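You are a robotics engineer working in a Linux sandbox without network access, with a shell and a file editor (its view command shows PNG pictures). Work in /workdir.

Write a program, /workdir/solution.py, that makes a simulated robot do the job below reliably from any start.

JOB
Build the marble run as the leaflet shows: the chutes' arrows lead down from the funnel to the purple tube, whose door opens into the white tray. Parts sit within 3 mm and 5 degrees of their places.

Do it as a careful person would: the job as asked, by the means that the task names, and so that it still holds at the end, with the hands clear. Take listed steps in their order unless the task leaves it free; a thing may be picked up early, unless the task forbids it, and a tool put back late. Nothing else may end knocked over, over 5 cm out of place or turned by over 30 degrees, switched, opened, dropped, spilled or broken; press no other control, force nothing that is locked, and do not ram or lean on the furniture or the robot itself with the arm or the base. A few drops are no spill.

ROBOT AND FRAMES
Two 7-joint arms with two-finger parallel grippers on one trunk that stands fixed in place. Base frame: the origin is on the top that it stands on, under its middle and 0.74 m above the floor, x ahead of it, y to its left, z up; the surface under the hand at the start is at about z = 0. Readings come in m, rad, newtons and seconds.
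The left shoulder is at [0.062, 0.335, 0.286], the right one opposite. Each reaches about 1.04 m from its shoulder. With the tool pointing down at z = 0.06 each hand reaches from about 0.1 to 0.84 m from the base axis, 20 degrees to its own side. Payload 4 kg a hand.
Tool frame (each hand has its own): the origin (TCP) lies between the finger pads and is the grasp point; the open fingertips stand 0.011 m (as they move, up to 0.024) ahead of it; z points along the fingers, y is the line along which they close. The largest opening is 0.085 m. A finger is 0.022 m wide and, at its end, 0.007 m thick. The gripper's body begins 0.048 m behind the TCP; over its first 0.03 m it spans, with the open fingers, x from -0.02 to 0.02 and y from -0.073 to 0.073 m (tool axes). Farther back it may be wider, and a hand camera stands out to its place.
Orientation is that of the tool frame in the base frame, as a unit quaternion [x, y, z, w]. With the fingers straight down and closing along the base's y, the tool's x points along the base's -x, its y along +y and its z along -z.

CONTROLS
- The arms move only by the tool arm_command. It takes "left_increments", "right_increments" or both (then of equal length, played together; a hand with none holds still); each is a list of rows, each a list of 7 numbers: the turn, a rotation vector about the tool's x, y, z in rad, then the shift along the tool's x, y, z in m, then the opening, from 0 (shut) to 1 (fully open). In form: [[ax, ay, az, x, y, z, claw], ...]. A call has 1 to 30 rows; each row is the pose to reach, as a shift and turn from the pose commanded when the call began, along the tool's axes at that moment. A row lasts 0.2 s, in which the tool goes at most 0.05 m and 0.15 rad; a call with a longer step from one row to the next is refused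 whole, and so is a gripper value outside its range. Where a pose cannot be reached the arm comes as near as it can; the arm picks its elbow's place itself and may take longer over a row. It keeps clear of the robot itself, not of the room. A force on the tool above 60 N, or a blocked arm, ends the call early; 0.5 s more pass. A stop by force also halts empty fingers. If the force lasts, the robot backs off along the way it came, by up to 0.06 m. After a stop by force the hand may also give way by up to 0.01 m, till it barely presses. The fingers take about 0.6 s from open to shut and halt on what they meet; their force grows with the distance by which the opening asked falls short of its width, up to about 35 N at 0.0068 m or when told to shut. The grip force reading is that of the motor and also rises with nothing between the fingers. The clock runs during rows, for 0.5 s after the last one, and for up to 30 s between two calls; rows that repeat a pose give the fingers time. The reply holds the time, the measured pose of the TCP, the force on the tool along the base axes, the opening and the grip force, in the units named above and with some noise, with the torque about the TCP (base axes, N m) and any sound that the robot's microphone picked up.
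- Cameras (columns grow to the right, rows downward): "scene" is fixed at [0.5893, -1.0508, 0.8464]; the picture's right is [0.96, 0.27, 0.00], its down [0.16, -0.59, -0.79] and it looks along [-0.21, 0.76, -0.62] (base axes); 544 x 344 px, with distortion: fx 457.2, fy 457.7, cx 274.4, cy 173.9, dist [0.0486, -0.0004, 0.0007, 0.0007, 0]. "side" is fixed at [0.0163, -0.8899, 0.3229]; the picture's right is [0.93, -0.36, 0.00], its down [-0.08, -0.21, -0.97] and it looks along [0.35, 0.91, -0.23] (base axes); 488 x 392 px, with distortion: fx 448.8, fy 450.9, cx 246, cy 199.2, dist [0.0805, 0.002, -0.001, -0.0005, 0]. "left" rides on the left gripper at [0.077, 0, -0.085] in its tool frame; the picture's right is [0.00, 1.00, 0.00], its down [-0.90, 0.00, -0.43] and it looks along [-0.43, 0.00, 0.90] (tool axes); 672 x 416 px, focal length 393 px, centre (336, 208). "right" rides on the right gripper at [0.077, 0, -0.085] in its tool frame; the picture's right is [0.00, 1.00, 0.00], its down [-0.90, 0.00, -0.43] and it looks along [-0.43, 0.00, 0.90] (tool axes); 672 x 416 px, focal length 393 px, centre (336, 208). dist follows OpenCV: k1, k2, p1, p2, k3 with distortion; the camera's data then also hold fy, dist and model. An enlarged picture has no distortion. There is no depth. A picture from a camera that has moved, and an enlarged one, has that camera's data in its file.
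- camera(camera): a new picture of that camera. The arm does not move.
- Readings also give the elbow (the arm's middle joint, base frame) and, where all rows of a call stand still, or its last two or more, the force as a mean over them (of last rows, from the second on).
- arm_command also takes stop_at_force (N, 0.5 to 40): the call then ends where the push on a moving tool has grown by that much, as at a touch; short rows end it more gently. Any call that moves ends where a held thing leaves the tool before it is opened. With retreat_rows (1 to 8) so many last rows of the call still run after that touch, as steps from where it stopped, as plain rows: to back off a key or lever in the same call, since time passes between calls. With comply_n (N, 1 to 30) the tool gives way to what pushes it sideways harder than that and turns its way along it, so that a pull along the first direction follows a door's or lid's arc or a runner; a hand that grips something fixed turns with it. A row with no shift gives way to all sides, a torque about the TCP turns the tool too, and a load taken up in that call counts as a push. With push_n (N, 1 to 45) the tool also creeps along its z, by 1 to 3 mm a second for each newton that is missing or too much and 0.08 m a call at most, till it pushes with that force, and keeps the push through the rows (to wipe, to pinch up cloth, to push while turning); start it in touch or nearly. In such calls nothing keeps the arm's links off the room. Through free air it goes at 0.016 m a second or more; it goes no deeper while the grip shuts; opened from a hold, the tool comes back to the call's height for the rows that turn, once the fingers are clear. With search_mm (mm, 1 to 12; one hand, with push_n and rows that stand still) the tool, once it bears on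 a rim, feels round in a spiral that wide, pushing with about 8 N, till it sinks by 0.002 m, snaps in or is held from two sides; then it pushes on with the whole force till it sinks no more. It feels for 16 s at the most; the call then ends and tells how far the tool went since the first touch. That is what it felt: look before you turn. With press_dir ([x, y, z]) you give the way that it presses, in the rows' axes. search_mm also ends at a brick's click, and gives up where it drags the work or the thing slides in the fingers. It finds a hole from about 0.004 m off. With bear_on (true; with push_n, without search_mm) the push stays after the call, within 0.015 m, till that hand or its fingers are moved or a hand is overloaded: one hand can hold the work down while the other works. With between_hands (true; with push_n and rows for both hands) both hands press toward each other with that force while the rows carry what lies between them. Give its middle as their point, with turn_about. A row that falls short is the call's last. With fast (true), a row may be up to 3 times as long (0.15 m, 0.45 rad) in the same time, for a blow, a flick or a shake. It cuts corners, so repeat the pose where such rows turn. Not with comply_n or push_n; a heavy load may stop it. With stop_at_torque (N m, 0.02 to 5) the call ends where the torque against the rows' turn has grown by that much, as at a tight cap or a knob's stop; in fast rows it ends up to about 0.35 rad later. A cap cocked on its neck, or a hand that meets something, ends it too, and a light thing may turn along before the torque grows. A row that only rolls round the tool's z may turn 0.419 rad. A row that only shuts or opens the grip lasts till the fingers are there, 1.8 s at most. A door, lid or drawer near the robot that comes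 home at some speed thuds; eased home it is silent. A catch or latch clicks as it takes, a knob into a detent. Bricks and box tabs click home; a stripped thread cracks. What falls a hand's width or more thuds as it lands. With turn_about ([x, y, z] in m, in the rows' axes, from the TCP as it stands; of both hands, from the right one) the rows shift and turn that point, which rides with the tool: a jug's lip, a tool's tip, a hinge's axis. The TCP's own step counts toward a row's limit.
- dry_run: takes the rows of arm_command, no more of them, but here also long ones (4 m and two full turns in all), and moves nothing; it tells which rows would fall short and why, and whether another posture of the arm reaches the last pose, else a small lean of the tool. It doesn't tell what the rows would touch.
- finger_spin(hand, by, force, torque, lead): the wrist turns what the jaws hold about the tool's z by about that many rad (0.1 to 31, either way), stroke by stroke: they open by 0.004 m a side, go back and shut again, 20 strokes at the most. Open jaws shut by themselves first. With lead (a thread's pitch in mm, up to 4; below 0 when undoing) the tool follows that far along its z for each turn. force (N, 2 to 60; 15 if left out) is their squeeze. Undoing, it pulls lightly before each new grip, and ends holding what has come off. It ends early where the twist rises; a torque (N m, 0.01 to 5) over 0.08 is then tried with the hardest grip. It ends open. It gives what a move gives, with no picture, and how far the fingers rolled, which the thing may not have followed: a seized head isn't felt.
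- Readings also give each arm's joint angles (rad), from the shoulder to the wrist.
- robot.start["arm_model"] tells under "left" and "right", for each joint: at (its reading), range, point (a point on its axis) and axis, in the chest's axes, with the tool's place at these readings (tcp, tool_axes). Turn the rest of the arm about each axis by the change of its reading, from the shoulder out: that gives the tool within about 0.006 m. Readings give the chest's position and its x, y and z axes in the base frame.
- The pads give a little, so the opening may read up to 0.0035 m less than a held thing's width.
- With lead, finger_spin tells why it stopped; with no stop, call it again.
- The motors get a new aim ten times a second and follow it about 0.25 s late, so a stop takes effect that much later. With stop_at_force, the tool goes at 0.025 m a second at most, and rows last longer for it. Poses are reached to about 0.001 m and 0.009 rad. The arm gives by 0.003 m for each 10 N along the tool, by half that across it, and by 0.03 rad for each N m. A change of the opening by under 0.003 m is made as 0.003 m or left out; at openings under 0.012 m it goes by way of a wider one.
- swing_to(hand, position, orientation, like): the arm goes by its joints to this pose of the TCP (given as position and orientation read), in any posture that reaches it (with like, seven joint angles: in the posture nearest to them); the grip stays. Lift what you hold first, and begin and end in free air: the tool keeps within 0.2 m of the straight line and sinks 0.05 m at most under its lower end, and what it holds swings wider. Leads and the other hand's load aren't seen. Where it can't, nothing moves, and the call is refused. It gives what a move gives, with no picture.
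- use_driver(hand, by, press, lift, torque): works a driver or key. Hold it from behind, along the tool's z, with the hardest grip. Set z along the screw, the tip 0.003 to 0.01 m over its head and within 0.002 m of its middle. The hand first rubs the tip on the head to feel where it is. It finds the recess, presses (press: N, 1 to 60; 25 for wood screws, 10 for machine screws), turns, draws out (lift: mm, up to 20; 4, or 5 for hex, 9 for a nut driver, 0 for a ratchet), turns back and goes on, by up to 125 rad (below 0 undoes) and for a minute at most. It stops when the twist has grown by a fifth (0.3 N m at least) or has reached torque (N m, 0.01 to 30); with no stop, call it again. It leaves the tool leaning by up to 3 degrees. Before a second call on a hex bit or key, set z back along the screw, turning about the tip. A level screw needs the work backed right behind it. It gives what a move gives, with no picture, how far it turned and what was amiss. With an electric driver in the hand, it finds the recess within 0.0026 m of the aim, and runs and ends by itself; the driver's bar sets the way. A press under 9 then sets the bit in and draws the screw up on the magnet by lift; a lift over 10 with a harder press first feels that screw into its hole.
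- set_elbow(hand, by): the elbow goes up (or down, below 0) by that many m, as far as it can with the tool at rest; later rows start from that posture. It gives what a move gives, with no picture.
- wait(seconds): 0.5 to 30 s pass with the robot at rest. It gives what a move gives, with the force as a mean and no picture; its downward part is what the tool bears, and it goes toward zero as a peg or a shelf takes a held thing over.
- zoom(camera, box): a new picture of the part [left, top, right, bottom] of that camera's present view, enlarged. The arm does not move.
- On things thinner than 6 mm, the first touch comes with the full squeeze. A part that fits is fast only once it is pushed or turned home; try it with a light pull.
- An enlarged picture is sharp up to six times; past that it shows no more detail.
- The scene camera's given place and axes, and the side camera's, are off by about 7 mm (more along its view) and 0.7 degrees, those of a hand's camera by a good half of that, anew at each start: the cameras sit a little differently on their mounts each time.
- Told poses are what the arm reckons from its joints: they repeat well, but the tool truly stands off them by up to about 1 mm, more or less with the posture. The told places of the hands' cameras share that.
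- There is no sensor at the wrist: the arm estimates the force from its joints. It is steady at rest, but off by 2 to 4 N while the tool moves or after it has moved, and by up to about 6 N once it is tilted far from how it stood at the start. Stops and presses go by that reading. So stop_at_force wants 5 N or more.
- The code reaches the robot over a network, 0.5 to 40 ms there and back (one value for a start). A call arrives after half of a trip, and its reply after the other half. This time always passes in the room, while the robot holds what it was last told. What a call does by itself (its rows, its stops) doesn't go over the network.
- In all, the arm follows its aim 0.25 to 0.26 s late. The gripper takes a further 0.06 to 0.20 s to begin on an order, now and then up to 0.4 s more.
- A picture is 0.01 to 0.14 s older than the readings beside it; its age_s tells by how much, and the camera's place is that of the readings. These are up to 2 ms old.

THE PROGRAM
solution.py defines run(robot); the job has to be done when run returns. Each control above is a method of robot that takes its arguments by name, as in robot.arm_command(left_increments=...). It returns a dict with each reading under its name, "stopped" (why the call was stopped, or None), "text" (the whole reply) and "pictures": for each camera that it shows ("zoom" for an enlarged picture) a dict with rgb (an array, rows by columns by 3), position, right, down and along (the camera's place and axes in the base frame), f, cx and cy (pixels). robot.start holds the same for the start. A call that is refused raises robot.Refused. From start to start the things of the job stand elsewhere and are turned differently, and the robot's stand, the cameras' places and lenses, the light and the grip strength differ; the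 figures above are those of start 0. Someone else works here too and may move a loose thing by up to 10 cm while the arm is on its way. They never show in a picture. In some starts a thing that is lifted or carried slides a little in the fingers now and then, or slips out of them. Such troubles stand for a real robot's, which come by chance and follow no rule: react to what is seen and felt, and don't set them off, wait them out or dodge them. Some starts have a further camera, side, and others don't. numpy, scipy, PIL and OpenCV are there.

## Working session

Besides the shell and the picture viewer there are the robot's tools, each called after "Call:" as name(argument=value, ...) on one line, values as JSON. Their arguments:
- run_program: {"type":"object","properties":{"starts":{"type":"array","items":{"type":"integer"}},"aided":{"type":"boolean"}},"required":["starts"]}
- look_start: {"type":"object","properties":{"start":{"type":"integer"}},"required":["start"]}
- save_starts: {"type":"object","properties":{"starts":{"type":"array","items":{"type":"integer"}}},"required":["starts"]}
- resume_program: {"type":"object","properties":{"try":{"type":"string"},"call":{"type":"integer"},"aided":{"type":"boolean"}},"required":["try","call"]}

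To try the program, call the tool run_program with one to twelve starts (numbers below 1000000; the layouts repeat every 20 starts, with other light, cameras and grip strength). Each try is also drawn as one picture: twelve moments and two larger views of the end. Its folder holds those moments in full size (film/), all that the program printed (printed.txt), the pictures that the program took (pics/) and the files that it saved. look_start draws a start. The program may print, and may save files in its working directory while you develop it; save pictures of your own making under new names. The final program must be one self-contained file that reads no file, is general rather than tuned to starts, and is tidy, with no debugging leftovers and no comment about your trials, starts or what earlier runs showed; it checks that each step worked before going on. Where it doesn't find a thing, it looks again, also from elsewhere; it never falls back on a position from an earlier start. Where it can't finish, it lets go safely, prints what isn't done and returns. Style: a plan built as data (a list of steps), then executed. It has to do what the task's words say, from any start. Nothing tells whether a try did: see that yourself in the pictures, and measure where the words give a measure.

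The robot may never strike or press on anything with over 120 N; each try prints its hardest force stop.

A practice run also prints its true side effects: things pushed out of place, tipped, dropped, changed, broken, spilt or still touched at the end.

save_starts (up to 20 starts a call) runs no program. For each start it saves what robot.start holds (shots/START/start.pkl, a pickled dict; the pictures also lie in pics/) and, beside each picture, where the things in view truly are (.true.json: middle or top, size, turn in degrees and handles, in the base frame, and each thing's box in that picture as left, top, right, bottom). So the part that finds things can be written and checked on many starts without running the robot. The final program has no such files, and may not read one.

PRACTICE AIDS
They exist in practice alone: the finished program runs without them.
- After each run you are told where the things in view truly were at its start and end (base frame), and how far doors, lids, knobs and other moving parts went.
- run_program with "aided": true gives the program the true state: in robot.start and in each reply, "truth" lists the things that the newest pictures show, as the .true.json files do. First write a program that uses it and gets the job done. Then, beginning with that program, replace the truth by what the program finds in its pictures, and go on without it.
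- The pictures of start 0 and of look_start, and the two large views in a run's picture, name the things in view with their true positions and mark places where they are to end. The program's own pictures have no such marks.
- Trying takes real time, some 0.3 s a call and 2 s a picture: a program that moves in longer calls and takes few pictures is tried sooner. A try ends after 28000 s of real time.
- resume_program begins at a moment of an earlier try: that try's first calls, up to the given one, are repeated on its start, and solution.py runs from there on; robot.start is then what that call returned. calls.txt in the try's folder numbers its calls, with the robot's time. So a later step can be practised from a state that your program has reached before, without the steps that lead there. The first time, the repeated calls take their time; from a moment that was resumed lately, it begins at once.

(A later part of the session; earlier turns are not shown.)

```bash
cd /workdir && cat src/h_build.py && cat src/z_dev.py
```

```text
# ---------------------------------------------------------------------------- building

ROUNDS = 30  # of look, act and check that one step may take
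SEATED = 0.0023
DOOR_TURNS = np.linspace(-0.28, 0.28, 9)
DOOR_TOLERANCE = np.radians(3)


class Displaced(Trouble):
    """The base or the tower is not as it was."""


def crossing(eyes, points):
    """The point nearest to the rays from the eyes through the points, and how far it is from them."""
    across = [np.eye(3) - np.outer(ray, ray) for ray in unit(np.subtract(points, eyes))]
    point = np.linalg.solve(sum(across), sum(a @ eye for a, eye in zip(across, eyes)))
    return point, length(across[0] @ (point - eyes[0]))


def top_of(body):
    return apply(body.pose, Z * body.shape.rims[0, 0])


class Builder(Planner):
    def choose(self, kind, goals):
        """Which part of the kind to go for, with which arm and from which side. Fallen ones come first."""
        sightings = self.sightings[kind]
        strays = [body for body, *_ in sightings if not body.stands]
        bodies = [body.spun(spin) for body, _, turned, _ in sightings
                  for spin in ([0] if turned else YAWS[::12 if body.form == "chute" else 4])]
        grasp = None if strays else self.best_grasp(bodies, goals)
        if grasp:
            return grasp.body, grasp.arm, heading(grasp.tool[:, 0])
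        body = (strays or bodies)[0]
        arm = self.handier(body.middle)
        return body, arm, heading(body.middle - arm.shoulder)

    def inspect(self, body, arm, yaw):
        """Looks closely, from side after side, until the part's pose is plain."""
        for aside in (0, 2.1, -2.1, -1.05, 1.05, 3.1):
            arm, view = self.lookout(arm, body.middle, yaw + aside)
            arm.claw = (HOLDS[body.form][0] + PLAY) / WIDEST
            self.travel(arm, view)
            self.forget(body)
            found = [sighting for sighting in self.absorb(arm.look())
                     if sighting.body.kind == body.kind and length(sighting.body.middle - body.middle) < 0.025]
            if not found:
                break
            body, mark, turned, _ = found[0]
            if mark > 0.65 and (turned or body.fallen):
                return body
        raise Trouble(f"the {body.kind} is not plain to see where it was")

    def approach(self, grasp):
        grasp.arm.claw = (grasp.width + PLAY) / WIDEST
        self.travel(grasp.arm, shifted(grasp.tool, Z * 0.05))

    def aimed(self, grasp):
        """Goes right over the part, and gives the grasp corrected by a last look."""
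        self.approach(grasp)
        body, shot = grasp.body, grasp.arm.look()
        spin = [Z * 0.05] if body.form == "chute" or np.sin(body.lean) > 0.4 else []
        seen, support = fit(shot, body, freedom([X * 0.006, Y * 0.006], spin), [self.base, *self.built])
        self.forget(body)
        if support < 0.45 or gone(shot, seen):
            raise Trouble(f"the {body.kind} is no longer where it was")
        return grasp._replace(tool=seen.pose @ inverse(body.pose) @ grasp.tool, body=seen)

    def take(self, grasp):
        arm, tool, width, body, *_ = grasp
        if arm.move(shifted(tool, Z * 0.042), tool, speed=0.025, stop_at_force=8):
            raise Trouble(f"the hand met something on its way down to the {body.kind}")
        arm.grip(width - 0.009)
        arm.load, arm.load_width = body.moved(inverse(arm.pose)), width
        if not arm.holding:
            raise Trouble(f"the fingers did not close on the {body.kind} as they should")
        if arm.move(shifted(tool, Z * 0.06), speed=0.08) or not arm.holding:
            raise Trouble(f"the {body.kind} did not come up with the hand")

    def regard_load(self, arm):
        """Measures how the part sits in the fingers now."""
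        shot = arm.look(apply(arm.carried.pose, arm.load.shape.corners * 1.3 - Z * 0.006))
        held = arm.load.moved(shot.tool)
        across, axis = shot.tool[:3, 1], held.pose[:3, 2]
        spin = [axis * {CHUTE: 0.006, EXIT: 0.05}[held.shape]] if not held.round else []

        def sliding(by, tipping):
            return freedom([np.cross(across, Z) * (0.0025 + by), across * 0.002, Z * by], [across * tipping] + spin)

        unslid = best_of(fit(shot, held.spun(yaw), sliding(0.0007, 0.006))
                         for yaw in (DOOR_TURNS if held.shape is EXIT else [0]))
        lower = [unslid.body.moved(pose(place=-Z * drop)) for drop in np.arange(0, 0.016, 0.003)]
        lower.append(fit(shot, lower[2], sliding(0.012, 0.35)).body)
        slid = [fit(shot, body, sliding(0.002, 0.07)) for body in lower]
        found = best_of([unslid] + [Fit(body, support - 0.04 - 0.4 * angle_between(body.pose[:3, 2], axis))
                                    for body, support in slid if body.apart(unslid.body) > 0.001])
        if found.support < 0.42:
            raise Trouble(f"the {held.kind} is not to be seen in the fingers")
        arm.load = found.body.moved(inverse(shot.tool))

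    def release(self, arm):
        arm.grip(min(WIDEST, arm.width + PLAY))
        arm.load = None
        arm.move(shifted(arm.pose, Z * HOVER), speed=0.08)

    def put_down(self, arm, goals=None):
        """Sets the held part on the table, at one of the goals if it can, else wherever there is room."""
        held = arm.carried
        grasp = functools.partial(Grasp, arm, arm.pose, arm.load_width, held)
        goal = None if goals is None else self.best_goal(grasp(goals))
        for roll in (0, np.pi / 2, np.pi):
            if goal is None:
                goal = self.best_goal(grasp(self.free_poses(held, roll)))
        if goal is None:
            raise Trouble(f"there is no room to put the {held.kind} down")
        self.travel(arm, shifted(goal @ inverse(arm.load.pose), Z * 0.055))
        with contextlib.suppress(Trouble):
            self.regard_load(arm)
        tool = goal @ inverse(arm.load.pose)
        if not arm.move(shifted(tool, Z * 0.045), shifted(tool, Z * 0.006), speed=0.025, stop_at_force=8):
            arm.move(shifted(tool, -Z * 0.002), speed=0.008, stop_at_force=5)
        self.release(arm)
        self.sightings[held.kind].insert(0, Sighting(Body(held.kind, goal), 0.75, not held.fallen, 1.0))

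    def locate(self, arm, tool, marks):
        """Looks from two sides over the tool pose. Gives how far each mark's top is from its place; or None."""
        arm.claw, eyes, tops = 0.2, [], []
        for view in sorted(hovers(tool), key=lambda view: length((view - arm.pose)[:3, 3])):
            if not eyes:
                self.travel(arm, view)
            elif arm.move(view, speed=0.12, rest=1):
                raise Trouble("the hand stopped over the tower")
            shot = arm.look(np.vstack([top_of(mark) + circle(mark.shape.radius + 0.025, 0, 12) for mark in marks]))
            fits = [fit(shot, mark, freedom([X * 0.009, Y * 0.009]),
                        [body for body in self.built if body.pose[2, 3] > mark.pose[2, 3] + 0.01]) for mark in marks]
            if min(support for _, support in fits) < 0.5:
                return None
            eyes.append(shot.eye)
            tops.append([top_of(mark) for mark, _ in fits])
        tops, gaps = zip(*(crossing(eyes, points) for points in zip(*tops)))
        return np.subtract(tops, [top_of(mark) for mark in marks]) if max(gaps) < 0.001 else None

    def rims_under(self, step):
        for column in step.columns:
            below = [self.goal(old) for old in self.done if old.level == step.level - 1 and column in old.columns]
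            kind, level = (f"{below[0].colour} rim", below[0].pose[2, 3]) if below else ("wooden socket", 0)
            yield Body(kind, self.base.pose @ pose(place=(*SOCKETS[column], level)))

    def measure_seat(self, step, grasp):
        """Gives the goal pose as the rims under it really stand, and moves the base's pose along."""
        goal, rims = self.best_goal(grasp), list(self.rims_under(step))
        offsets = self.locate(grasp.arm, goal @ inverse(grasp.body.pose) @ grasp.tool, rims)
        if offsets is None or np.abs(offsets[:, 2]).max() > 0.0035:
            raise Displaced(f"the seat of the {step.kind} is not where it was")
        twist = np.cross(goal[:3, 0], offsets[-1] - offsets[0])[2] / SPAN
        change = shifted(about(goal[:3, 3], turn(Z, twist)), offsets.mean(0) * (1, 1, 0))
        self.base = self.base.moved(change)
        return shifted(change @ goal, Z * offsets[:, 2].mean())

    def home(self, arm, seat):
        """Whether the held part is down in its seat, also if it has slid in the fingers since the last look."""
        if not arm.holding:
            raise Trouble(f"the {arm.load.kind} left the fingers over its seat")
        if (arm.carried.pose - seat)[2, 3] >= SEATED:
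            self.regard_load(arm)
        return (arm.carried.pose - seat)[2, 3] < SEATED

    def insert(self, arm, seat):
        """Lowers the part into its seat. Where it catches on the rim, pushes, and then feels round for the seat."""
        self.regard_load(arm)
        if arm.carried.lean > 0.2:
            raise Trouble(f"the {arm.load.kind} has turned too far in the fingers")
        tool = seat @ inverse(arm.load.pose)
        if not arm.move(shifted(tool, Z * 0.022), shifted(tool, Z * 0.011), speed=0.03, rest=1):
            arm.move(shifted(tool, Z * 0.009), shifted(tool, -Z * 0.002), speed=0.006, stop_at_force=5)
        for feeling in ({}, {"search_mm": 2}, {"search_mm": 3}, {"search_mm": 5}):
            if self.home(arm, seat):
                return
            arm.command([arm.pose] * (2 if feeling else 8), push_n=8, press_dir=(-arm.pose[2, :3]).tolist(), **feeling)
        if not self.home(arm, seat):
            raise Trouble(f"the {arm.load.kind} did not go into its seat")

    def place(self, arm, seat):
        """Sets the held part in its seat. One that slips out right over it may well have landed there."""
        try:
            self.travel(arm, shifted(seat @ inverse(arm.load.pose), Z * 0.04))
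            self.insert(arm, seat)
        except Trouble:
            arm.move(shifted(arm.pose, Z * 0.01))
            if arm.holding or length((arm.carried.pose - seat)[:2, 3]) > 0.015:
                raise
        self.release(arm)

    def sits(self, step):
        """Whether the step's part is seen in its place, by the nearer hand or else by the other."""
        body = self.goal(step)
        marks = [body] if body.form in ("roof", "funnel") else \
            [Body(f"{body.colour} rim", body.pose @ pose(place=axis)) for axis in body.shape.axes]
        tools, _, costs = grips(body)
        for arm in sorted(self.arms, key=lambda arm: length(arm.pose[:3, 3] - body.middle)):
            total = costs + self.placing_strain(arm, tools, arm.pose)
            offsets = self.locate(arm, tools[total.argmin()], marks) if np.isfinite(total.min()) else None
            if offsets is not None and (np.abs(offsets) < (0.004, 0.004, SEATED)).all():
                return True
        return False

    def door_askew(self):
        """How far the purple tube's door is seen to be turned away from the tray."""
        tube = next(body for body in self.built if body.shape is EXIT)
        arm, view = self.lookout(min(self.arms, key=self.parked), tube.middle, heading(tube.pose[:, 0]))
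        arm.claw = 1.0
        self.travel(arm, view)
        shot = arm.look(tube.middle + circle(0.035, 0, 12))
        others = [self.base] + [body for body in self.built if body.shape is not EXIT]
        ways = freedom([X * 0.004, Y * 0.004, Z * 0.001], [Z * 0.05])
        seen, support = best_of(fit(shot, tube.spun(yaw), ways, others) for yaw in DOOR_TURNS)
        return angle_between(seen.pose[:3, 0], tube.pose[:3, 0]) if support > 0.5 else 0.0

    def take_out(self, step):
        self.done.remove(step)
        grasp = self.best_grasp([self.goal(step)], self.goal_poses(step))
        if grasp is None:
            raise Trouble(f"no hand can take the {step.kind} off the tower")
        self.take(self.aimed(grasp))
        self.put_down(grasp.arm)

    def confirm(self, step):
        """Checks a built part. Its step is to be done again if it doesn't sit or has turned the door."""
        if not self.sits(step):
            self.done.remove(step)
            raise Trouble(f"the {step.kind} does not sit in its place")
        if "tray" in step.columns and step.level < 2 and self.door_askew() > DOOR_TOLERANCE:
            for old in [old for old in self.done if "tray" in old.columns][::-1]:
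                self.take_out(old)
            raise Trouble("the door did not face the tray")

    def review(self):
        """Checks the parts that nothing stands on; what is wrong further down shows in them too."""
        for step in list(self.done):
            if not any(other.level > step.level and set(other.columns) & set(step.columns) for other in self.done):
                self.confirm(step)

    def make_room(self, body):
        """Moves the nearest loose part away from the body, or else takes the last part off the tower."""
        for other in sorted(self.neighbours(body), key=lambda other: other.distance(body.corners).min()):
            if other.distance(body.corners).min() < 0.02:
                grasp = self.route(other, self.goal_poses(self.next_step(other.kind)), astray=True)
                if grasp:
                    self.take(self.aimed(grasp))
                    return self.put_down(grasp.arm, grasp.goals)
        if not self.done or self.beside_tower(body.corners).min() > 0.06:
            raise Trouble(f"no hand can take the {body.kind} where it is")
        return self.take_out(self.done[-1])

    def find_grasp(self, step):
        stray, goals = self.account_for(step.kind), self.goal_poses(step)
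        body = stray or self.inspect(*self.choose(step.kind, goals))
        for cleared in range(len(PLAN)):
            grasp = self.route(body, goals, astray=bool(stray or cleared))
            if grasp:
                return grasp
            self.make_room(body)
        raise Trouble(f"there is no getting at the {body.kind}")

    def advance(self, step):
        """Builds the step's part in, or first sets it down where it can be taken well."""
        grasp = self.find_grasp(step)
        if not grasp.final:
            self.take(self.aimed(grasp))
            self.put_down(grasp.arm, grasp.goals)
            return
        seat = self.measure_seat(step, grasp)
        self.take(self.aimed(grasp))
        self.place(grasp.arm, seat)
        self.done.append(step)
        if len(self.done) < len(PLAN):
            self.confirm(step)
        else:
            self.review()

    def let_go(self):
        """Lifts the hands clear, and puts down what they still hold."""
        for arm in self.arms:
            if arm.holding:
                arm.move(shifted(arm.pose, Z * 0.03), speed=0.08)
            if arm.holding:
                self.put_down(arm)
            elif arm.load or arm.pose[2, 3] < 0.35:
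                self.release(arm)

    def recover(self, trouble, count):
        """Gets into a state from which the step can be tried again."""
        self.let_go()
        if isinstance(trouble, Displaced):
            if not self.locate_base([shot for _, shot in self.pictures(SURVEY)]):
                raise Trouble("the base is not to be seen")
            if count > 2:
                self.review()

    def prepare(self):
        for count in itertools.count(1):
            try:
                self.wake()
                return self.get_bearings()
            except Trouble as trouble:
                if count == 3:
                    raise
                print(f"Looking again, as {trouble}.")

    def build(self):
        rounds, pending = Counter(), None
        while len(self.done) < len(PLAN):
            step = self.next_step()
            rounds[step] += 1
            if rounds[step] > ROUNDS:
                raise Trouble(f"the {step.kind} has been tried too often")
            try:
                trouble, pending = pending, None
                if trouble:
                    self.recover(trouble, rounds[step])
                else:
                    self.advance(step)
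            except Trouble as trouble:
                print(f"Trying again, as {trouble}.")
                pending = trouble

    def stand_back(self):
        with contextlib.suppress(Trouble):
            self.let_go()
        for arm in self.arms:
            with contextlib.suppress(Trouble):
                self.fly(arm, self.parking(arm))


def run(robot):
    builder = Builder(robot)
    try:
        builder.prepare()
        builder.build()
    except Trouble as trouble:
        print(f"Giving up, as {trouble}.")
    builder.stand_back()
    for step in PLAN:
        if step not in builder.done:
            print(f"Not done: the {step.kind} on level {step.level + 1}, over the {' and '.join(step.columns)} socket.")
    if len(builder.done) == len(PLAN):
        print("The marble run is built.")


import time as _time, traceback as _tb
np.set_printoptions(precision=2, suppress=True, linewidth=200)
_LOG = open('log.txt', 'w'); _S = {'n': 0, 't': 0, 'pics': 0}
def log(*a): print('[%d %.0f]' % (_S['n'], _S['t']), *a, file=_LOG, flush=True)
def _wrap(cls, name, after=None, before=None):
    old = getattr(cls, name)
    def new(self, *a, **k):
        b = before(self, *a, **k) if before else None
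        try: r = old(self, *a, **k)
        except Trouble as e:
            if not getattr(e, 'logged', 0): log('TROUBLE', name, e); e.logged = 1
            raise
        if after: after(self, r, b, *a, **k)
        return r
    setattr(cls, name, new)
def _b(b): return '%s %s yaw %.1f lean %.1f' % (b.kind, (b.middle / MM).round(1), np.degrees(heading(b.pose[:, 0])), np.degrees(b.lean))
_fit = fit; _V = [False]
def fit(shot, body, ways, others=()):
    r = _fit(shot, body, ways, others)
    if _tb.extract_stack(limit=2)[0].name not in ('sight', 'socket_rays', '<genexpr>'):
        log('    fit', body.kind, 'd(tool)', (r.body.pose - body.pose)[:3, 3] @ shot.tool[:3, :3] / MM, 'r', np.degrees(rotation_vector(r.body.pose @ inverse(body.pose)) @ shot.tool[:3, :3]), 'sup %.2f' % r.support)
    return r
_wrap(Bench, 'calibrate', lambda s, r, b, arm: log('cal', arm.side, arm.mount[:3, 3] / MM, rotation_vector(arm.mount) * 1e3, _b(s.base), list(s.room.values())))
_ls = least_squares
def least_squares(*a, **k):
    r = _ls(*a, **k); log('RAYS', (len(r.fun) - 9) // 3, 'max %.2f' % length(r.fun[:-9].reshape(-1, 3)).max()); return r
_wrap(Bench, 'get_bearings', lambda s, r, b: [log('  ', _b(x.body), '%.2f' % x.mark, x.turned) for v in s.sightings.values() for x in v])
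_wrap(Bench, 'fly'); _wrap(Bench, 'account_for', lambda s, r, b, k: b and log('  found', [(_b(x.body), round(float(x.mark), 2)) for x in s.sightings[k]]), lambda s, k: len(s.sightings[k]) < s.wanted[k] and (log('SEARCH', k) or 1))
_wrap(Builder, 'advance', before=lambda s, step: log('=====', step))
_wrap(Builder, 'find_grasp'); _wrap(Builder, 'make_room', before=lambda s, b: log('ROOM', _b(b))); _wrap(Builder, 'place'); _wrap(Builder, 'recover', before=lambda s, *a: log('RECOVER', a[1:])); _wrap(Builder, 'sits', lambda s, r, b, step: log('  SITS', step.kind, r))
_wrap(Builder, 'door_askew', lambda s, r, b: log('  DOOR %.1f' % np.degrees(r)))
_best = best_of
def best_of(fits):
    fits = list(fits); r = _best(fits)
    if _tb.extract_stack(limit=2)[0].name != 'sight' and len(fits) > 1: log('    best', ' '.join('%.2f' % f.support for f in fits), _b(r.body))
    return r
_wrap(Builder, 'locate_base', lambda s, r, b, shots: log('BASE', r, s.base and _b(s.base)))
_wrap(Builder, 'inspect', lambda s, r, b, body, arm, yaw: log('inspect', arm.side, _b(body), '->', r and (_b(r), [round(float(x.mark), 2) for x in s.sightings[r.kind] if x.body is r])))
_wrap(Builder, 'take', lambda s, r, b, g: log('picked w', g.arm.width), lambda s, g: log('pick', g.arm.side, 'cost %.2f' % g.cost, 'yaw %.0f tilt %.0f' % (np.degrees(heading(g.tool[:, 0])), np.degrees(np.arcsin(g.tool[2, 0]))), '' if g.final else 'via w %.0f tip %s' % (g.width / MM, (apply(inverse(g.body.pose) @ g.tool, Z * fingertip(g.width)) / MM).round())))
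_wrap(Builder, 'put_down', lambda s, r, b, arm, *a: log('PUT', _b(s.sightings[b][0].body), 'tilt %.0f' % np.degrees(np.arcsin(arm.pose[2, 0]))), lambda s, arm, *a: arm.load.kind)
_wrap(Builder, 'regard_load', lambda s, r, b, arm, *a: log('  load', arm.load.pose[:3, 3] / MM, np.degrees(arm.load.pose[:2, 2]), 'SLID' if np.abs(apply(arm.load.pose, b.shape.corners) - apply(b.pose, b.shape.corners)).max() > .003 else ''), lambda s, arm, *a: arm.load)
_wrap(Builder, 'locate', lambda s, r, b, arm, tool, marks: log('  seat' if any(x.name == 'measure_seat' for x in _tb.extract_stack()) else '  CHECK', None if r is None else r.ravel() / MM))
def _ins0(s, arm, seat, *a): _V[0] = (seat,)
def _ins1(s, r, b, arm, seat, *a): tool = _V[0][0] @ inverse(arm.load.pose); _V[0] = False; log('  INSERT', (arm.pose - tool)[:3, 3] @ tool[:3, :3] / MM)
_wrap(Builder, 'insert', _ins1, _ins0)
_wrap(Builder, 'release', before=lambda *a: _V.__setitem__(0, False))
def _tag(s, r, b, *a): r.tag = (_S['n'], s.side, s.width)
_wrap(Arm, 'look', _tag)
import pickle as _pk
_sj = sight_jointly
def sight_jointly(shots, kind, spot, known):
    r = _sj(shots, kind, spot, known); log('STRAY', _b(r.body), '%.2f' % r.support, 'spot', spot / MM)
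    _pk.dump(([x.tag for x in shots], kind, spot, [(b.kind, b.pose) for b in known], r.body.pose, r.support), open('stray_%d.pkl' % _S['n'], 'wb'))
    return r
_INJ = {'p': 0.45, 'left': None, 'dice': None}
def _arm_drop(s, g):
    if _INJ['dice'] is None: _INJ['dice'] = np.random.default_rng(int(abs(g.arm.mount[0, 3]) * 1e9))
    _INJ['left'] = int(_INJ['dice'].integers(5, 32)) if g.final and _INJ['dice'].random() < _INJ['p'] else None
    _INJ['arm'] = g.arm
_wrap(Builder, 'take', before=_arm_drop)
def _inject(v, kw):
    key = _INJ['arm'].side + '_increments'; rows = kw[key]; k = _INJ['left']
    if k >= len(rows): _INJ['left'] -= len(rows); return v(**kw)
    _INJ['left'] = None; claw = rows[0][6]
    o = v(**{key: (rows[:k] + [r[:6] + [min(1, claw + 0.15)] for r in (rows + rows[-1:] * 3)[k:k + 3]])[:30]})
    _S['n'] += 1; o = v(**{key: [[0] * 6 + [claw]] * 2}); o['stopped'] = 'the held thing left the tool'
    log('DROP', _INJ['arm'].load.kind, o[_INJ['arm'].side + '_position']); return o
def _cmd(s, r, b, tools, **k):
    if _V[0] and s.load: log('    cmd', (s.carried.pose - _V[0][0])[:3, 3] @ s.pose[:3, :3] / MM, 'f', s.force, 'search' if 'search_mm' in k else 'push' if 'push_n' in k else '', (r or '')[29:70])
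    elif r: log('    STOP', s.side, r, s.pose[:3, 3], s.force, s.width, s.joints)
_wrap(Arm, 'command', _cmd)
class _Robot:
    def __init__(s, r): s.r = r
    def __getattr__(s, k):
        v = getattr(s.r, k)
        if k in ('start', 'Refused'): return v
        def call(**kw):
            _S['n'] += 1; o = _inject(v, kw) if k == 'arm_command' and _INJ['left'] is not None and _INJ['arm'].load and _INJ['arm'].claw * WIDEST < _INJ['arm'].load_width and len(kw) == 1 else v(**kw); _S['t'] = o.get('clock', _S['t']); _S['pics'] += len(o['pictures'])
            if 'sound' in o['text'] or 'heard' in o['text']: log('SOUND', [l for l in o['text'].split('\n') if 'sound' in l or 'heard' in l])
            return o
        return call
_run = run
def run(robot):
    t = _time.time()
    try: _run(_Robot(robot))
    finally: log('END real %.0f cpu %.0f pics %d' % (_time.time() - t, _time.process_time(), _S['pics']))
```

```bash
cd /workdir && cat src/a_geometry.py src/b_shapes.py src/d_arm.py
```

```text
"""Builds the marble run of the leaflet with two arms and their hand cameras.

The leaflet's steps are the list PLAN. The program surveys the table, calibrates the hand
cameras on the base's sockets, and then does each step in a loop of look, act and check.
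Poses are 4 x 4 matrices in the base frame. A part's origin is the middle of its spigot's foot,
its z points up and its x along its arrow or out of its door.
"""
import contextlib
import copy
import functools
import itertools
from collections import Counter, namedtuple

import cv2
import numpy as np
from scipy import ndimage
from scipy.optimize import least_squares
from scipy.spatial.transform import Rotation, Slerp

# ---------------------------------------------------------------------------- the plan

# A chute spans two columns and its arrow runs from the first to the second. Left and right
# are as in the leaflet, where the tray is in front.
Step = namedtuple("Step", "kind level columns")
PLAN = [
    Step("purple tube", 0, ("tray",)),
    Step("yellow tube", 0, ("left",)),
    Step("yellow tube", 0, ("right",)),
    Step("green chute", 1, ("left", "tray")),
    Step("yellow tube", 1, ("right",)),
    Step("blue chute", 2, ("right", "left")),
    Step("yellow tube", 2, ("tray",)),
    Step("orange chute", 3, ("tray", "right")),
    Step("yellow tube", 3, ("left",)),
    Step("pink roof", 4, ("right",)),
    Step("red chute", 4, ("left", "tray")),
    Step("pink roof", 5, ("tray",)),
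    Step("teal funnel", 5, ("left",)),
]

MM = 0.001
SOCKETS = {"tray": (0.0, -0.025), "left": (-0.055, 0.0703), "right": (0.055, 0.0703)}
PLATE_HALF = (0.085, 0.105)
PLATE_TOP = 0.014
SOCKET_TOP = 0.026
SPIGOT = 0.008
LEVEL = 0.036
SPAN = 0.11

# ---------------------------------------------------------------------------- geometry

X, Y, Z = np.eye(3)


def turn(axis, angle):
    return Rotation.from_rotvec(np.asarray(axis, float) * angle).as_matrix()


def pose(rotation=np.eye(3), place=(0, 0, 0)):
    result = np.eye(4)
    result[:3, :3], result[:3, 3] = rotation, place
    return result


def inverse(frame):
    return np.linalg.inv(frame)


def apply(frame, points):
    return np.asarray(points, float) @ frame[:3, :3].T + frame[:3, 3]


def shifted(frame, by):
    return pose(place=by) @ frame


def about(point, rotation):
    return pose(rotation, point - rotation @ point)


def rotation_vector(frame):
    return Rotation.from_matrix(frame[:3, :3]).as_rotvec()


def heading(vector):
    return np.arctan2(vector[1], vector[0])


def wrap(angle):
    return (angle + np.pi) % (2 * np.pi) - np.pi


def length(vectors):
    return np.linalg.norm(vectors, axis=-1)


def unit(vectors):
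    return vectors / np.maximum(length(vectors), 1e-12)[..., None]


def angle_between(a, b):
    return float(np.arccos(np.clip(unit(a) @ unit(b), -1, 1)))


def circle(radius, z, count):
    angles = np.linspace(0, 2 * np.pi, count, endpoint=False)
    return np.stack([radius * np.cos(angles), radius * np.sin(angles), np.full(count, z)], 1)


def grid(*axes):
    return np.stack(np.meshgrid(*axes, indexing="ij"), -1)


def box_distance(points, low, high):
    beyond = np.maximum(np.asarray(low) - points, points - np.asarray(high))
    return length(np.maximum(beyond, 0)) + np.minimum(beyond.max(-1), 0)


def box_crossing(points, eye, low, high):
    """At which shares of the way from each point to the eye the box begins and ends."""
    rays = eye - points
    ends = np.stack([low - points, high - points]) / np.where(np.abs(rays) < 1e-9, 1e-9, rays)
    return np.maximum(ends.min(0).max(-1), MM / length(rays)), np.minimum(ends.max(0).min(-1), 1)


def segment_distance(points, start, end):
    along = np.subtract(end, start)
    share = np.clip((points - start) @ along / (along @ along), 0, 1)
    return length(points - start - share[..., None] * along)


# ---------------------------------------------------------------------------- the parts' shapes

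class Shape:
    """Turned bodies on upright axes, less doors, plus boxes. Profiles are (z, radius); all is given in mm."""

    def __init__(self, outer, inner, rims, axes=((0, 0),), lines=(), boxes=(), doors=()):
        self.outer, self.inner, self.rims = (np.array(v, float) * MM for v in (outer, inner, rims))
        self.axes = np.array([(x, y, 0) for x, y in axes], float) * MM
        self.lines, self.boxes, self.doors = (np.reshape(v, (-1, 2, 3)) * MM for v in (lines, boxes, doors))
        self.height, self.radius = self.outer.max(0)
        self.middle = Z * self.height / 2
        hull = np.vstack([circle(r, z, 24) for z, r in self.outer])
        pieces = [hull[hull[:, 2] < SPIGOT], hull[hull[:, 2] >= SPIGOT]]
        self.pieces = [piece + axis for piece in pieces if len(piece) for axis in self.axes]
        self.pieces += [grid(*box.T).reshape(-1, 3) for box in self.boxes]
        self.corners = np.vstack(self.pieces)
        self.reach = length(self.corners - self.middle).max()

    def solid(self, points, grow=-0.3 * MM):
        z = points[..., 2]
        level = (z > self.outer[0, 0] - grow) & (z < self.height + grow)
        outer = np.interp(z, *self.outer.T) + grow
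        inner = np.interp(z, *self.inner.T) - grow
        result = np.zeros(z.shape, bool)
        for axis in self.axes:
            radius = np.hypot(points[..., 0] - axis[0], points[..., 1] - axis[1])
            result |= level & (radius < outer) & (radius > inner)
        for low, high in self.doors:
            result &= ~((points > low + grow) & (points < high - grow)).all(-1)
        for low, high in self.boxes:
            result |= ((points > low - grow) & (points < high + grow)).all(-1)
        return result

    def distance(self, points):
        """Distance from the shape with its turned bodies taken as full cylinders."""
        result = [box_distance(points, *box) for box in self.boxes]
        for axis in self.axes:
            flat = np.stack([length((points - axis)[..., :2]), points[..., 2]], -1)
            result.append(box_distance(flat, (-1, 0), (self.radius, self.height)))
        return np.min(result, 0)

    def edges(self, eye):
        """Points and tangents of the creases and of the outline as seen from the eye."""
        points, tangents, lines = [], [], list(self.lines)
        for axis in self.axes:
            for z, radius in self.rims:
                ring = circle(radius, z, max(8, int(radius / 0.25 / MM)))
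                points.append(ring + axis)
                tangents.append(unit(np.cross(Z, ring)))
            away = eye - axis
            for (z0, r0), (z1, r1) in zip(self.outer, self.outer[1:]):
                if z1 - z0 < 6 * MM:
                    continue
                cosine = (r0 + (r1 - r0) / (z1 - z0) * (away[2] - z0)) / (length(away[:2]) + 1e-9)
                for side in (-1, 1) if abs(cosine) < 1 else ():
                    out = turn(Z, heading(away) + side * np.arccos(cosine)) @ X
                    lines.append((axis + out * r0 + Z * z0, axis + out * r1 + Z * z1))
        for start, end in lines:
            count = int(np.clip(length(end - start) / 1.5 / MM, 10, 30))
            points.append(np.linspace(start, end, count + 2)[1:-1])
            tangents.append(np.tile(unit(end - start), (count, 1)))
        return np.vstack(points), np.vstack(tangents)


FOOT = [(0, 13.7), (1, 14.7), (7.99, 14.7), (8, 18)]
BARREL = dict(outer=FOOT + [(43.5, 18), (44, 17.5)],
              inner=[(0, 11), (8, 11), (12, 15.1), (43.2, 15.1), (44, 15.9)],
              rims=[(43.6, 17.9), (43.2, 15.1), (8, 18), (0.8, 14.6), (0, 11)])
TUBE = Shape(**BARREL)
EXIT = Shape(outer=BARREL["outer"], inner=[(14.9, -1), (15, 15.1)] + BARREL["inner"][-2:], rims=BARREL["rims"][:-1],
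             lines=[[(x, y, 15), (x, y, 36)] for x in (10.9, 14.6) for y in (-10.5, 10.5)],
             doors=[[(0, -10.5, 15), (19, 10.5, 36)]])
SLOPE = -0.067
ARROW = [(-28.3, -2.6), (3.9, -2.6), (3.9, -8.2), (28.3, 0), (3.9, 8.2), (3.9, 2.6), (-28.3, 2.6), (-28.3, -2.6)]
CHUTE = Shape(**BARREL, axes=[(-55, 0), (55, 0)],
              lines=[[(x, y, z + SLOPE * x) for x in (-40, 40)] for y in (-13, 13) for z in (12.5, 29.5)]
              + [[(x, y, 14.2 + SLOPE * x) for x, y in ends] for ends in zip(ARROW, ARROW[1:])],
              boxes=[[(-40, -13, 10.5), (40, 13, 12)], [(-67, -12, 14), (-43, 12, 17)],
                     [(-42, -13, 14), (42, -10, 27)], [(-42, 10, 14), (42, 13, 27)]],
              doors=[[(-55, -10.5, 12), (55, 10.5, 33)]])
RIM = Shape(outer=[(35, 18)] + BARREL["outer"][-2:], inner=BARREL["inner"], rims=BARREL["rims"][:2])
ROOF = Shape(outer=FOOT + [(19, 18), (37.3, 1.5), (38, 0.2)], inner=[(0, -1), (38, -1)],
             rims=[(19, 18), (8, 18), (0.8, 14.6)])
FUNNEL = Shape(outer=FOOT + [(12, 18), (26, 28.5), (38, 28.5)],
               inner=[(0, 11), (10, 11), (28, 26), (38, 26)],
               rims=[(38, 28.5), (38, 26), (26, 28.5), (8, 18), (0.8, 14.6), (0, 11)])
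COLLAR = dict(outer=[(14, 19), (26, 19)], inner=[(14, 15), (25.2, 15), (26, 15.6)], rims=[(26, 19), (25.8, 15.2)])
SOCKET = Shape(**COLLAR)
BASE = Shape(**COLLAR, axes=np.array(list(SOCKETS.values())) / MM,
             lines=[[(x, -96, 30), (x, -34, 30)] for x in (-40, -36, 36, 40)]
             + [[(-36, y, 30), (36, y, 30)] for y in (-100, -96)]
             + [[(x, 0, 14), (x, y, 14)] for x in (-85, 85) for y in (-90, 90)]
             + [[(0, y, 14), (x, y, 14)] for x in (-70, 70) for y in (-105, 105)],
             boxes=[[(-85, -105, 0), (85, 105, 14)], [(-40, -100, 14), (40, -96, 30)],
                    [(-40, -100, 14), (-36, -30, 30)], [(36, -100, 14), (40, -30, 30)],
                    [(-40, -34, 14), (-20, -30, 30)], [(20, -34, 14), (40, -30, 30)]])
SHAPES = {"tube": TUBE, "chute": CHUTE, "roof": ROOF, "funnel": FUNNEL,
          "rim": RIM, "socket": SOCKET, "base": BASE}


class Body:
    """A thing of the kit, where it is believed to be."""

    def __init__(self, kind, frame):
        self.kind, self.pose = kind, frame
        self.colour, self.form = kind.split()
        self.shape = EXIT if kind == "purple tube" else SHAPES[self.form]

    @property
    def middle(self):
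        return apply(self.pose, self.shape.middle)

    @property
    def lean(self):
        return angle_between(self.pose[:3, 2], Z)

    @property
    def fallen(self):
        return self.lean > 0.5

    @property
    def stands(self):
        """Whether it is upright on the table itself."""
        return self.lean < 0.1 and self.pose[2, 3] < 0.005

    @property
    def corners(self):
        return apply(self.pose, self.shape.corners)

    @property
    def round(self):
        return self.shape not in (CHUTE, EXIT)

    def spun(self, angle):
        return Body(self.kind, self.pose @ pose(turn(Z, angle)))

    def moved(self, change):
        return Body(self.kind, change @ self.pose)

    def apart(self, other):
        """How far this pose of the thing is from the other, at the corner that differs most."""
        return length(self.corners - other.corners).max()

    def distance(self, points):
        return self.shape.distance(apply(inverse(self.pose), points))

    def hides(self, points, eye, grow=-0.3 * MM):
        back = inverse(self.pose)
        points, eye = apply(back, points), apply(back, eye)
        corners = self.shape.corners
        enter, leave = box_crossing(points, eye, corners.min(0) - grow, corners.max(0) + grow)
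        crossing = np.flatnonzero(enter < leave)
        shares = np.linspace(enter[crossing], leave[crossing], 70)[..., None]
        result = np.zeros(len(points), bool)
        result[crossing] = self.shape.solid(points[crossing] + shares * (eye - points[crossing]), grow).any(0)
        return result


# ---------------------------------------------------------------------------- the arms

UPPER_ARM, FOREARM, HAND = 0.4208, 0.3143, 0.3095
JOINT_LOW = np.array([-3.05, -0.45, -3.05, 0.25, -1.9, 0.2, -3.05])
JOINT_HIGH = np.array([3.05, 2.2, 3.05, 2.53, 1.9, 2.04, 3.05])
DOWN = np.diag([1.0, -1.0, -1.0])
ROW_TIME, ROW_TURN, MOST_ROWS = 0.2, 0.13, 30


class Trouble(Exception):
    """Something did not go as planned."""


def pointing(yaw, tilt=0.0):
    """Tool axes with the camera on the side that yaw heads for. Tilt raises that side."""
    return turn(Z, yaw) @ turn(Y, -tilt) @ DOWN


@functools.lru_cache
def gripper_points(opening):
    return np.vstack([grid(*(np.linspace(a, b, min(5, 2 + int((b - a) / 0.009))) for a, b in box.T)).reshape(-1, 3)
                      for box in gripper_boxes(opening)])


class Arm:
    def __init__(self, robot, side):
        self.robot, self.side = robot, side
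        self.sign = 1 if side == "left" else -1
        self.shoulder = np.add(robot.start["chest position"], (0.06, 0.33 * self.sign, 0))
        self.mount, self.gains, self.claw = np.eye(4), None, 1.0
        self.load, self.load_width = None, 0.0  # the part in the hand, in tool axes
        self.read(robot.start)

    @property
    def holding(self):
        return self.load is not None and abs(self.width - self.load_width) < 0.0045

    @property
    def carried(self):
        return self.load.moved(self.pose)

    def call(self, control, **arguments):
        try:
            return getattr(self.robot, control)(**arguments)
        except self.robot.Refused as refusal:
            raise Trouble(f"{control} was refused: {refusal}") from refusal

    def read(self, reply):
        def reading(name):
            return np.array(reply[f"{self.side}_{name}"])
        self.pose = pose(Rotation.from_quat(reading("orientation")).as_matrix(), reading("position"))
        self.joints, self.width = reading("joint angles"), float(reading("gripper_width"))
        self.force = reading("mean force" if f"{self.side}_mean force" in reply else "force")
        return reply.get("stopped")

    def wrist(self, tools):
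        return tools[..., :3, 3] - HAND * tools[..., :3, 2] - self.shoulder

    def posture(self, tools):
        """The joint angles for these tool poses with the elbow at its highest."""
        wrist = self.wrist(tools)
        way, out = np.arctan2(wrist[..., 1], wrist[..., 0]), length(wrist[..., :2])
        cosine = (length(wrist) ** 2 - UPPER_ARM ** 2 - FOREARM ** 2) / (2 * UPPER_ARM * FOREARM)
        bend = np.arccos(np.clip(cosine, -1, 1))
        lean = np.arctan2(out, wrist[..., 2]) - np.arctan2(np.sin(bend), UPPER_ARM / FOREARM + np.cos(bend))
        level = unit(wrist * (1, 1, 0))
        forearm = np.sin(lean + bend)[..., None] * level + np.cos(lean + bend)[..., None] * Z
        hinge = np.cross(Z, level)
        rest = np.stack([np.cross(hinge, forearm), hinge, forearm], -2) @ tools[..., :3, :3]
        return np.stack([-self.sign * way, lean, 0 * way, bend,
                         self.sign * np.arctan2(rest[..., 1, 2], rest[..., 0, 2]),
                         np.arccos(np.clip(rest[..., 2, 2], -1, 1)),
                         self.sign * np.arctan2(-rest[..., 2, 1], rest[..., 2, 0])], -1)

    def leeway(self, tools):
        """How far the joints stay from the ends of their working ranges."""
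        joints = self.posture(tools)
        return np.minimum(joints - JOINT_LOW, JOINT_HIGH - joints).min(-1)

    def polar(self, tool):
        """A pose as the wrist's heading and distance, the tool's height, its roll and its lean."""
        wrist, pointer = self.wrist(tool), tool[:3, 2]
        lean = unit(np.cross(-Z, pointer)) * angle_between(-Z, pointer)
        yaw = heading(turn(lean, -1) @ tool[:3, 0])
        return np.r_[heading(wrist), length(wrist[:2]), tool[2, 3], wrap(yaw - heading(wrist)), turn(Z, -yaw) @ lean]

    def arc(self, target, turning):
        """Poses on the way round the shoulder to the target. The hand turns within the given shares of the way."""
        shares = np.tile(np.linspace(0, 1, 25)[:, None], 7)
        shares[:, 3:] = np.interp(shares[:, 3:], turning, (0, 1))
        tools = []
        for way, out, height, roll, *lean in (1 - shares) * self.polar(self.pose) + shares * self.polar(target):
            axes = turn(Z, way + roll) @ turn(lean, 1) @ DOWN
            place = self.shoulder + turn(Z, way) @ X * out + HAND * axes[:, 2]
            tools.append(pose(axes, (*place[:2], height)))
        return np.array(tools)

    def command(self, tools, **options):
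        rows = [[*rotation_vector(step).tolist(), *step[:3, 3].tolist(), self.claw]
                for step in inverse(self.pose) @ np.array(tools)]
        return self.read(self.call("arm_command", **{f"{self.side}_increments": rows}, **options))

    def move(self, *targets, speed=0.2, rest=0, **options):
        """Goes through the targets. Returns why it stopped early, or None."""
        way = np.array([self.pose, *targets])
        turns = Rotation.from_matrix(way[:, :3, :3])
        rows = np.maximum(length(np.diff(way[:, :3, 3], axis=0)) / (speed * ROW_TIME),
                          (turns[:-1].inv() * turns[1:]).magnitude() / ROW_TURN)
        marks = np.r_[0, np.cumsum(rows + 1e-6)]
        times = np.linspace(0, marks[-1], int(np.ceil(marks[-1])) + 1)[1:]
        places = np.stack([np.interp(times, marks, way[:, i, 3]) for i in range(3)], 1)
        tools = [pose(*both) for both in zip(Slerp(marks, turns)(times).as_matrix(), places)]
        while tools:
            rolled = np.abs(self.posture(np.array(tools))[:, 6] - self.posture(self.pose)[6]) > 1.7
            count = min(MOST_ROWS - rest, np.argmax(np.r_[rolled, True]) + 1)
            part, tools = tools[:count], tools[count:]
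            stopped = self.command(part + part[-1:] * (0 if tools else rest), **options)
            if stopped:
                return stopped
            if tools:
                self.raise_elbow()
        return None

    def swing(self, tool):
        self.read(self.call("swing_to", hand=self.side, position=tool[:3, 3].tolist(),
                            orientation=Rotation.from_matrix(tool[:3, :3]).as_quat().tolist(),
                            like=self.posture(tool).tolist()))

    def raise_elbow(self):
        """Rows let the elbow wander sideways; this puts it back."""
        with contextlib.suppress(Trouble):
            if abs(self.joints[4] - self.posture(self.pose)[4]) > 0.2:
                self.read(self.call("set_elbow", hand=self.side, by=0.15))
            if abs(self.joints[2]) > 0.8:
                self.swing(self.pose)

    def grip(self, opening):
        self.claw = float(np.clip(opening / WIDEST, 0, 1))
        self.command([self.pose] * 2)

    def look(self, at=None):
        """A picture of the hand's camera, enlarged on the given points if there are any."""
        if at is None:
            picture = self.call("camera", camera=self.side)["pictures"][self.side]
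        else:
            lens = self.robot.start["pictures"][self.side]
            size = np.array(lens["rgb"].shape[1::-1])
            local = apply(inverse(self.pose @ CAMERA @ self.mount), at)
            pixels = np.clip(size / 2 + lens["f"] * local[:, :2] / np.maximum(local[:, 2:], 0.01), 0, size)
            half = size / 2 * max((np.ptp(pixels, axis=0) / size).max(), 0.2)
            middle = np.clip((pixels.min(0) + pixels.max(0)) / 2, half, size - half)
            box = np.r_[middle - half, middle + half].round().astype(int).tolist()
            picture = self.call("zoom", camera=self.side, box=box)["pictures"]["zoom"]
        if self.gains is None:
            self.gains = balance(picture)
        return Shot(picture, self.mount, self.gains, self.width)
```

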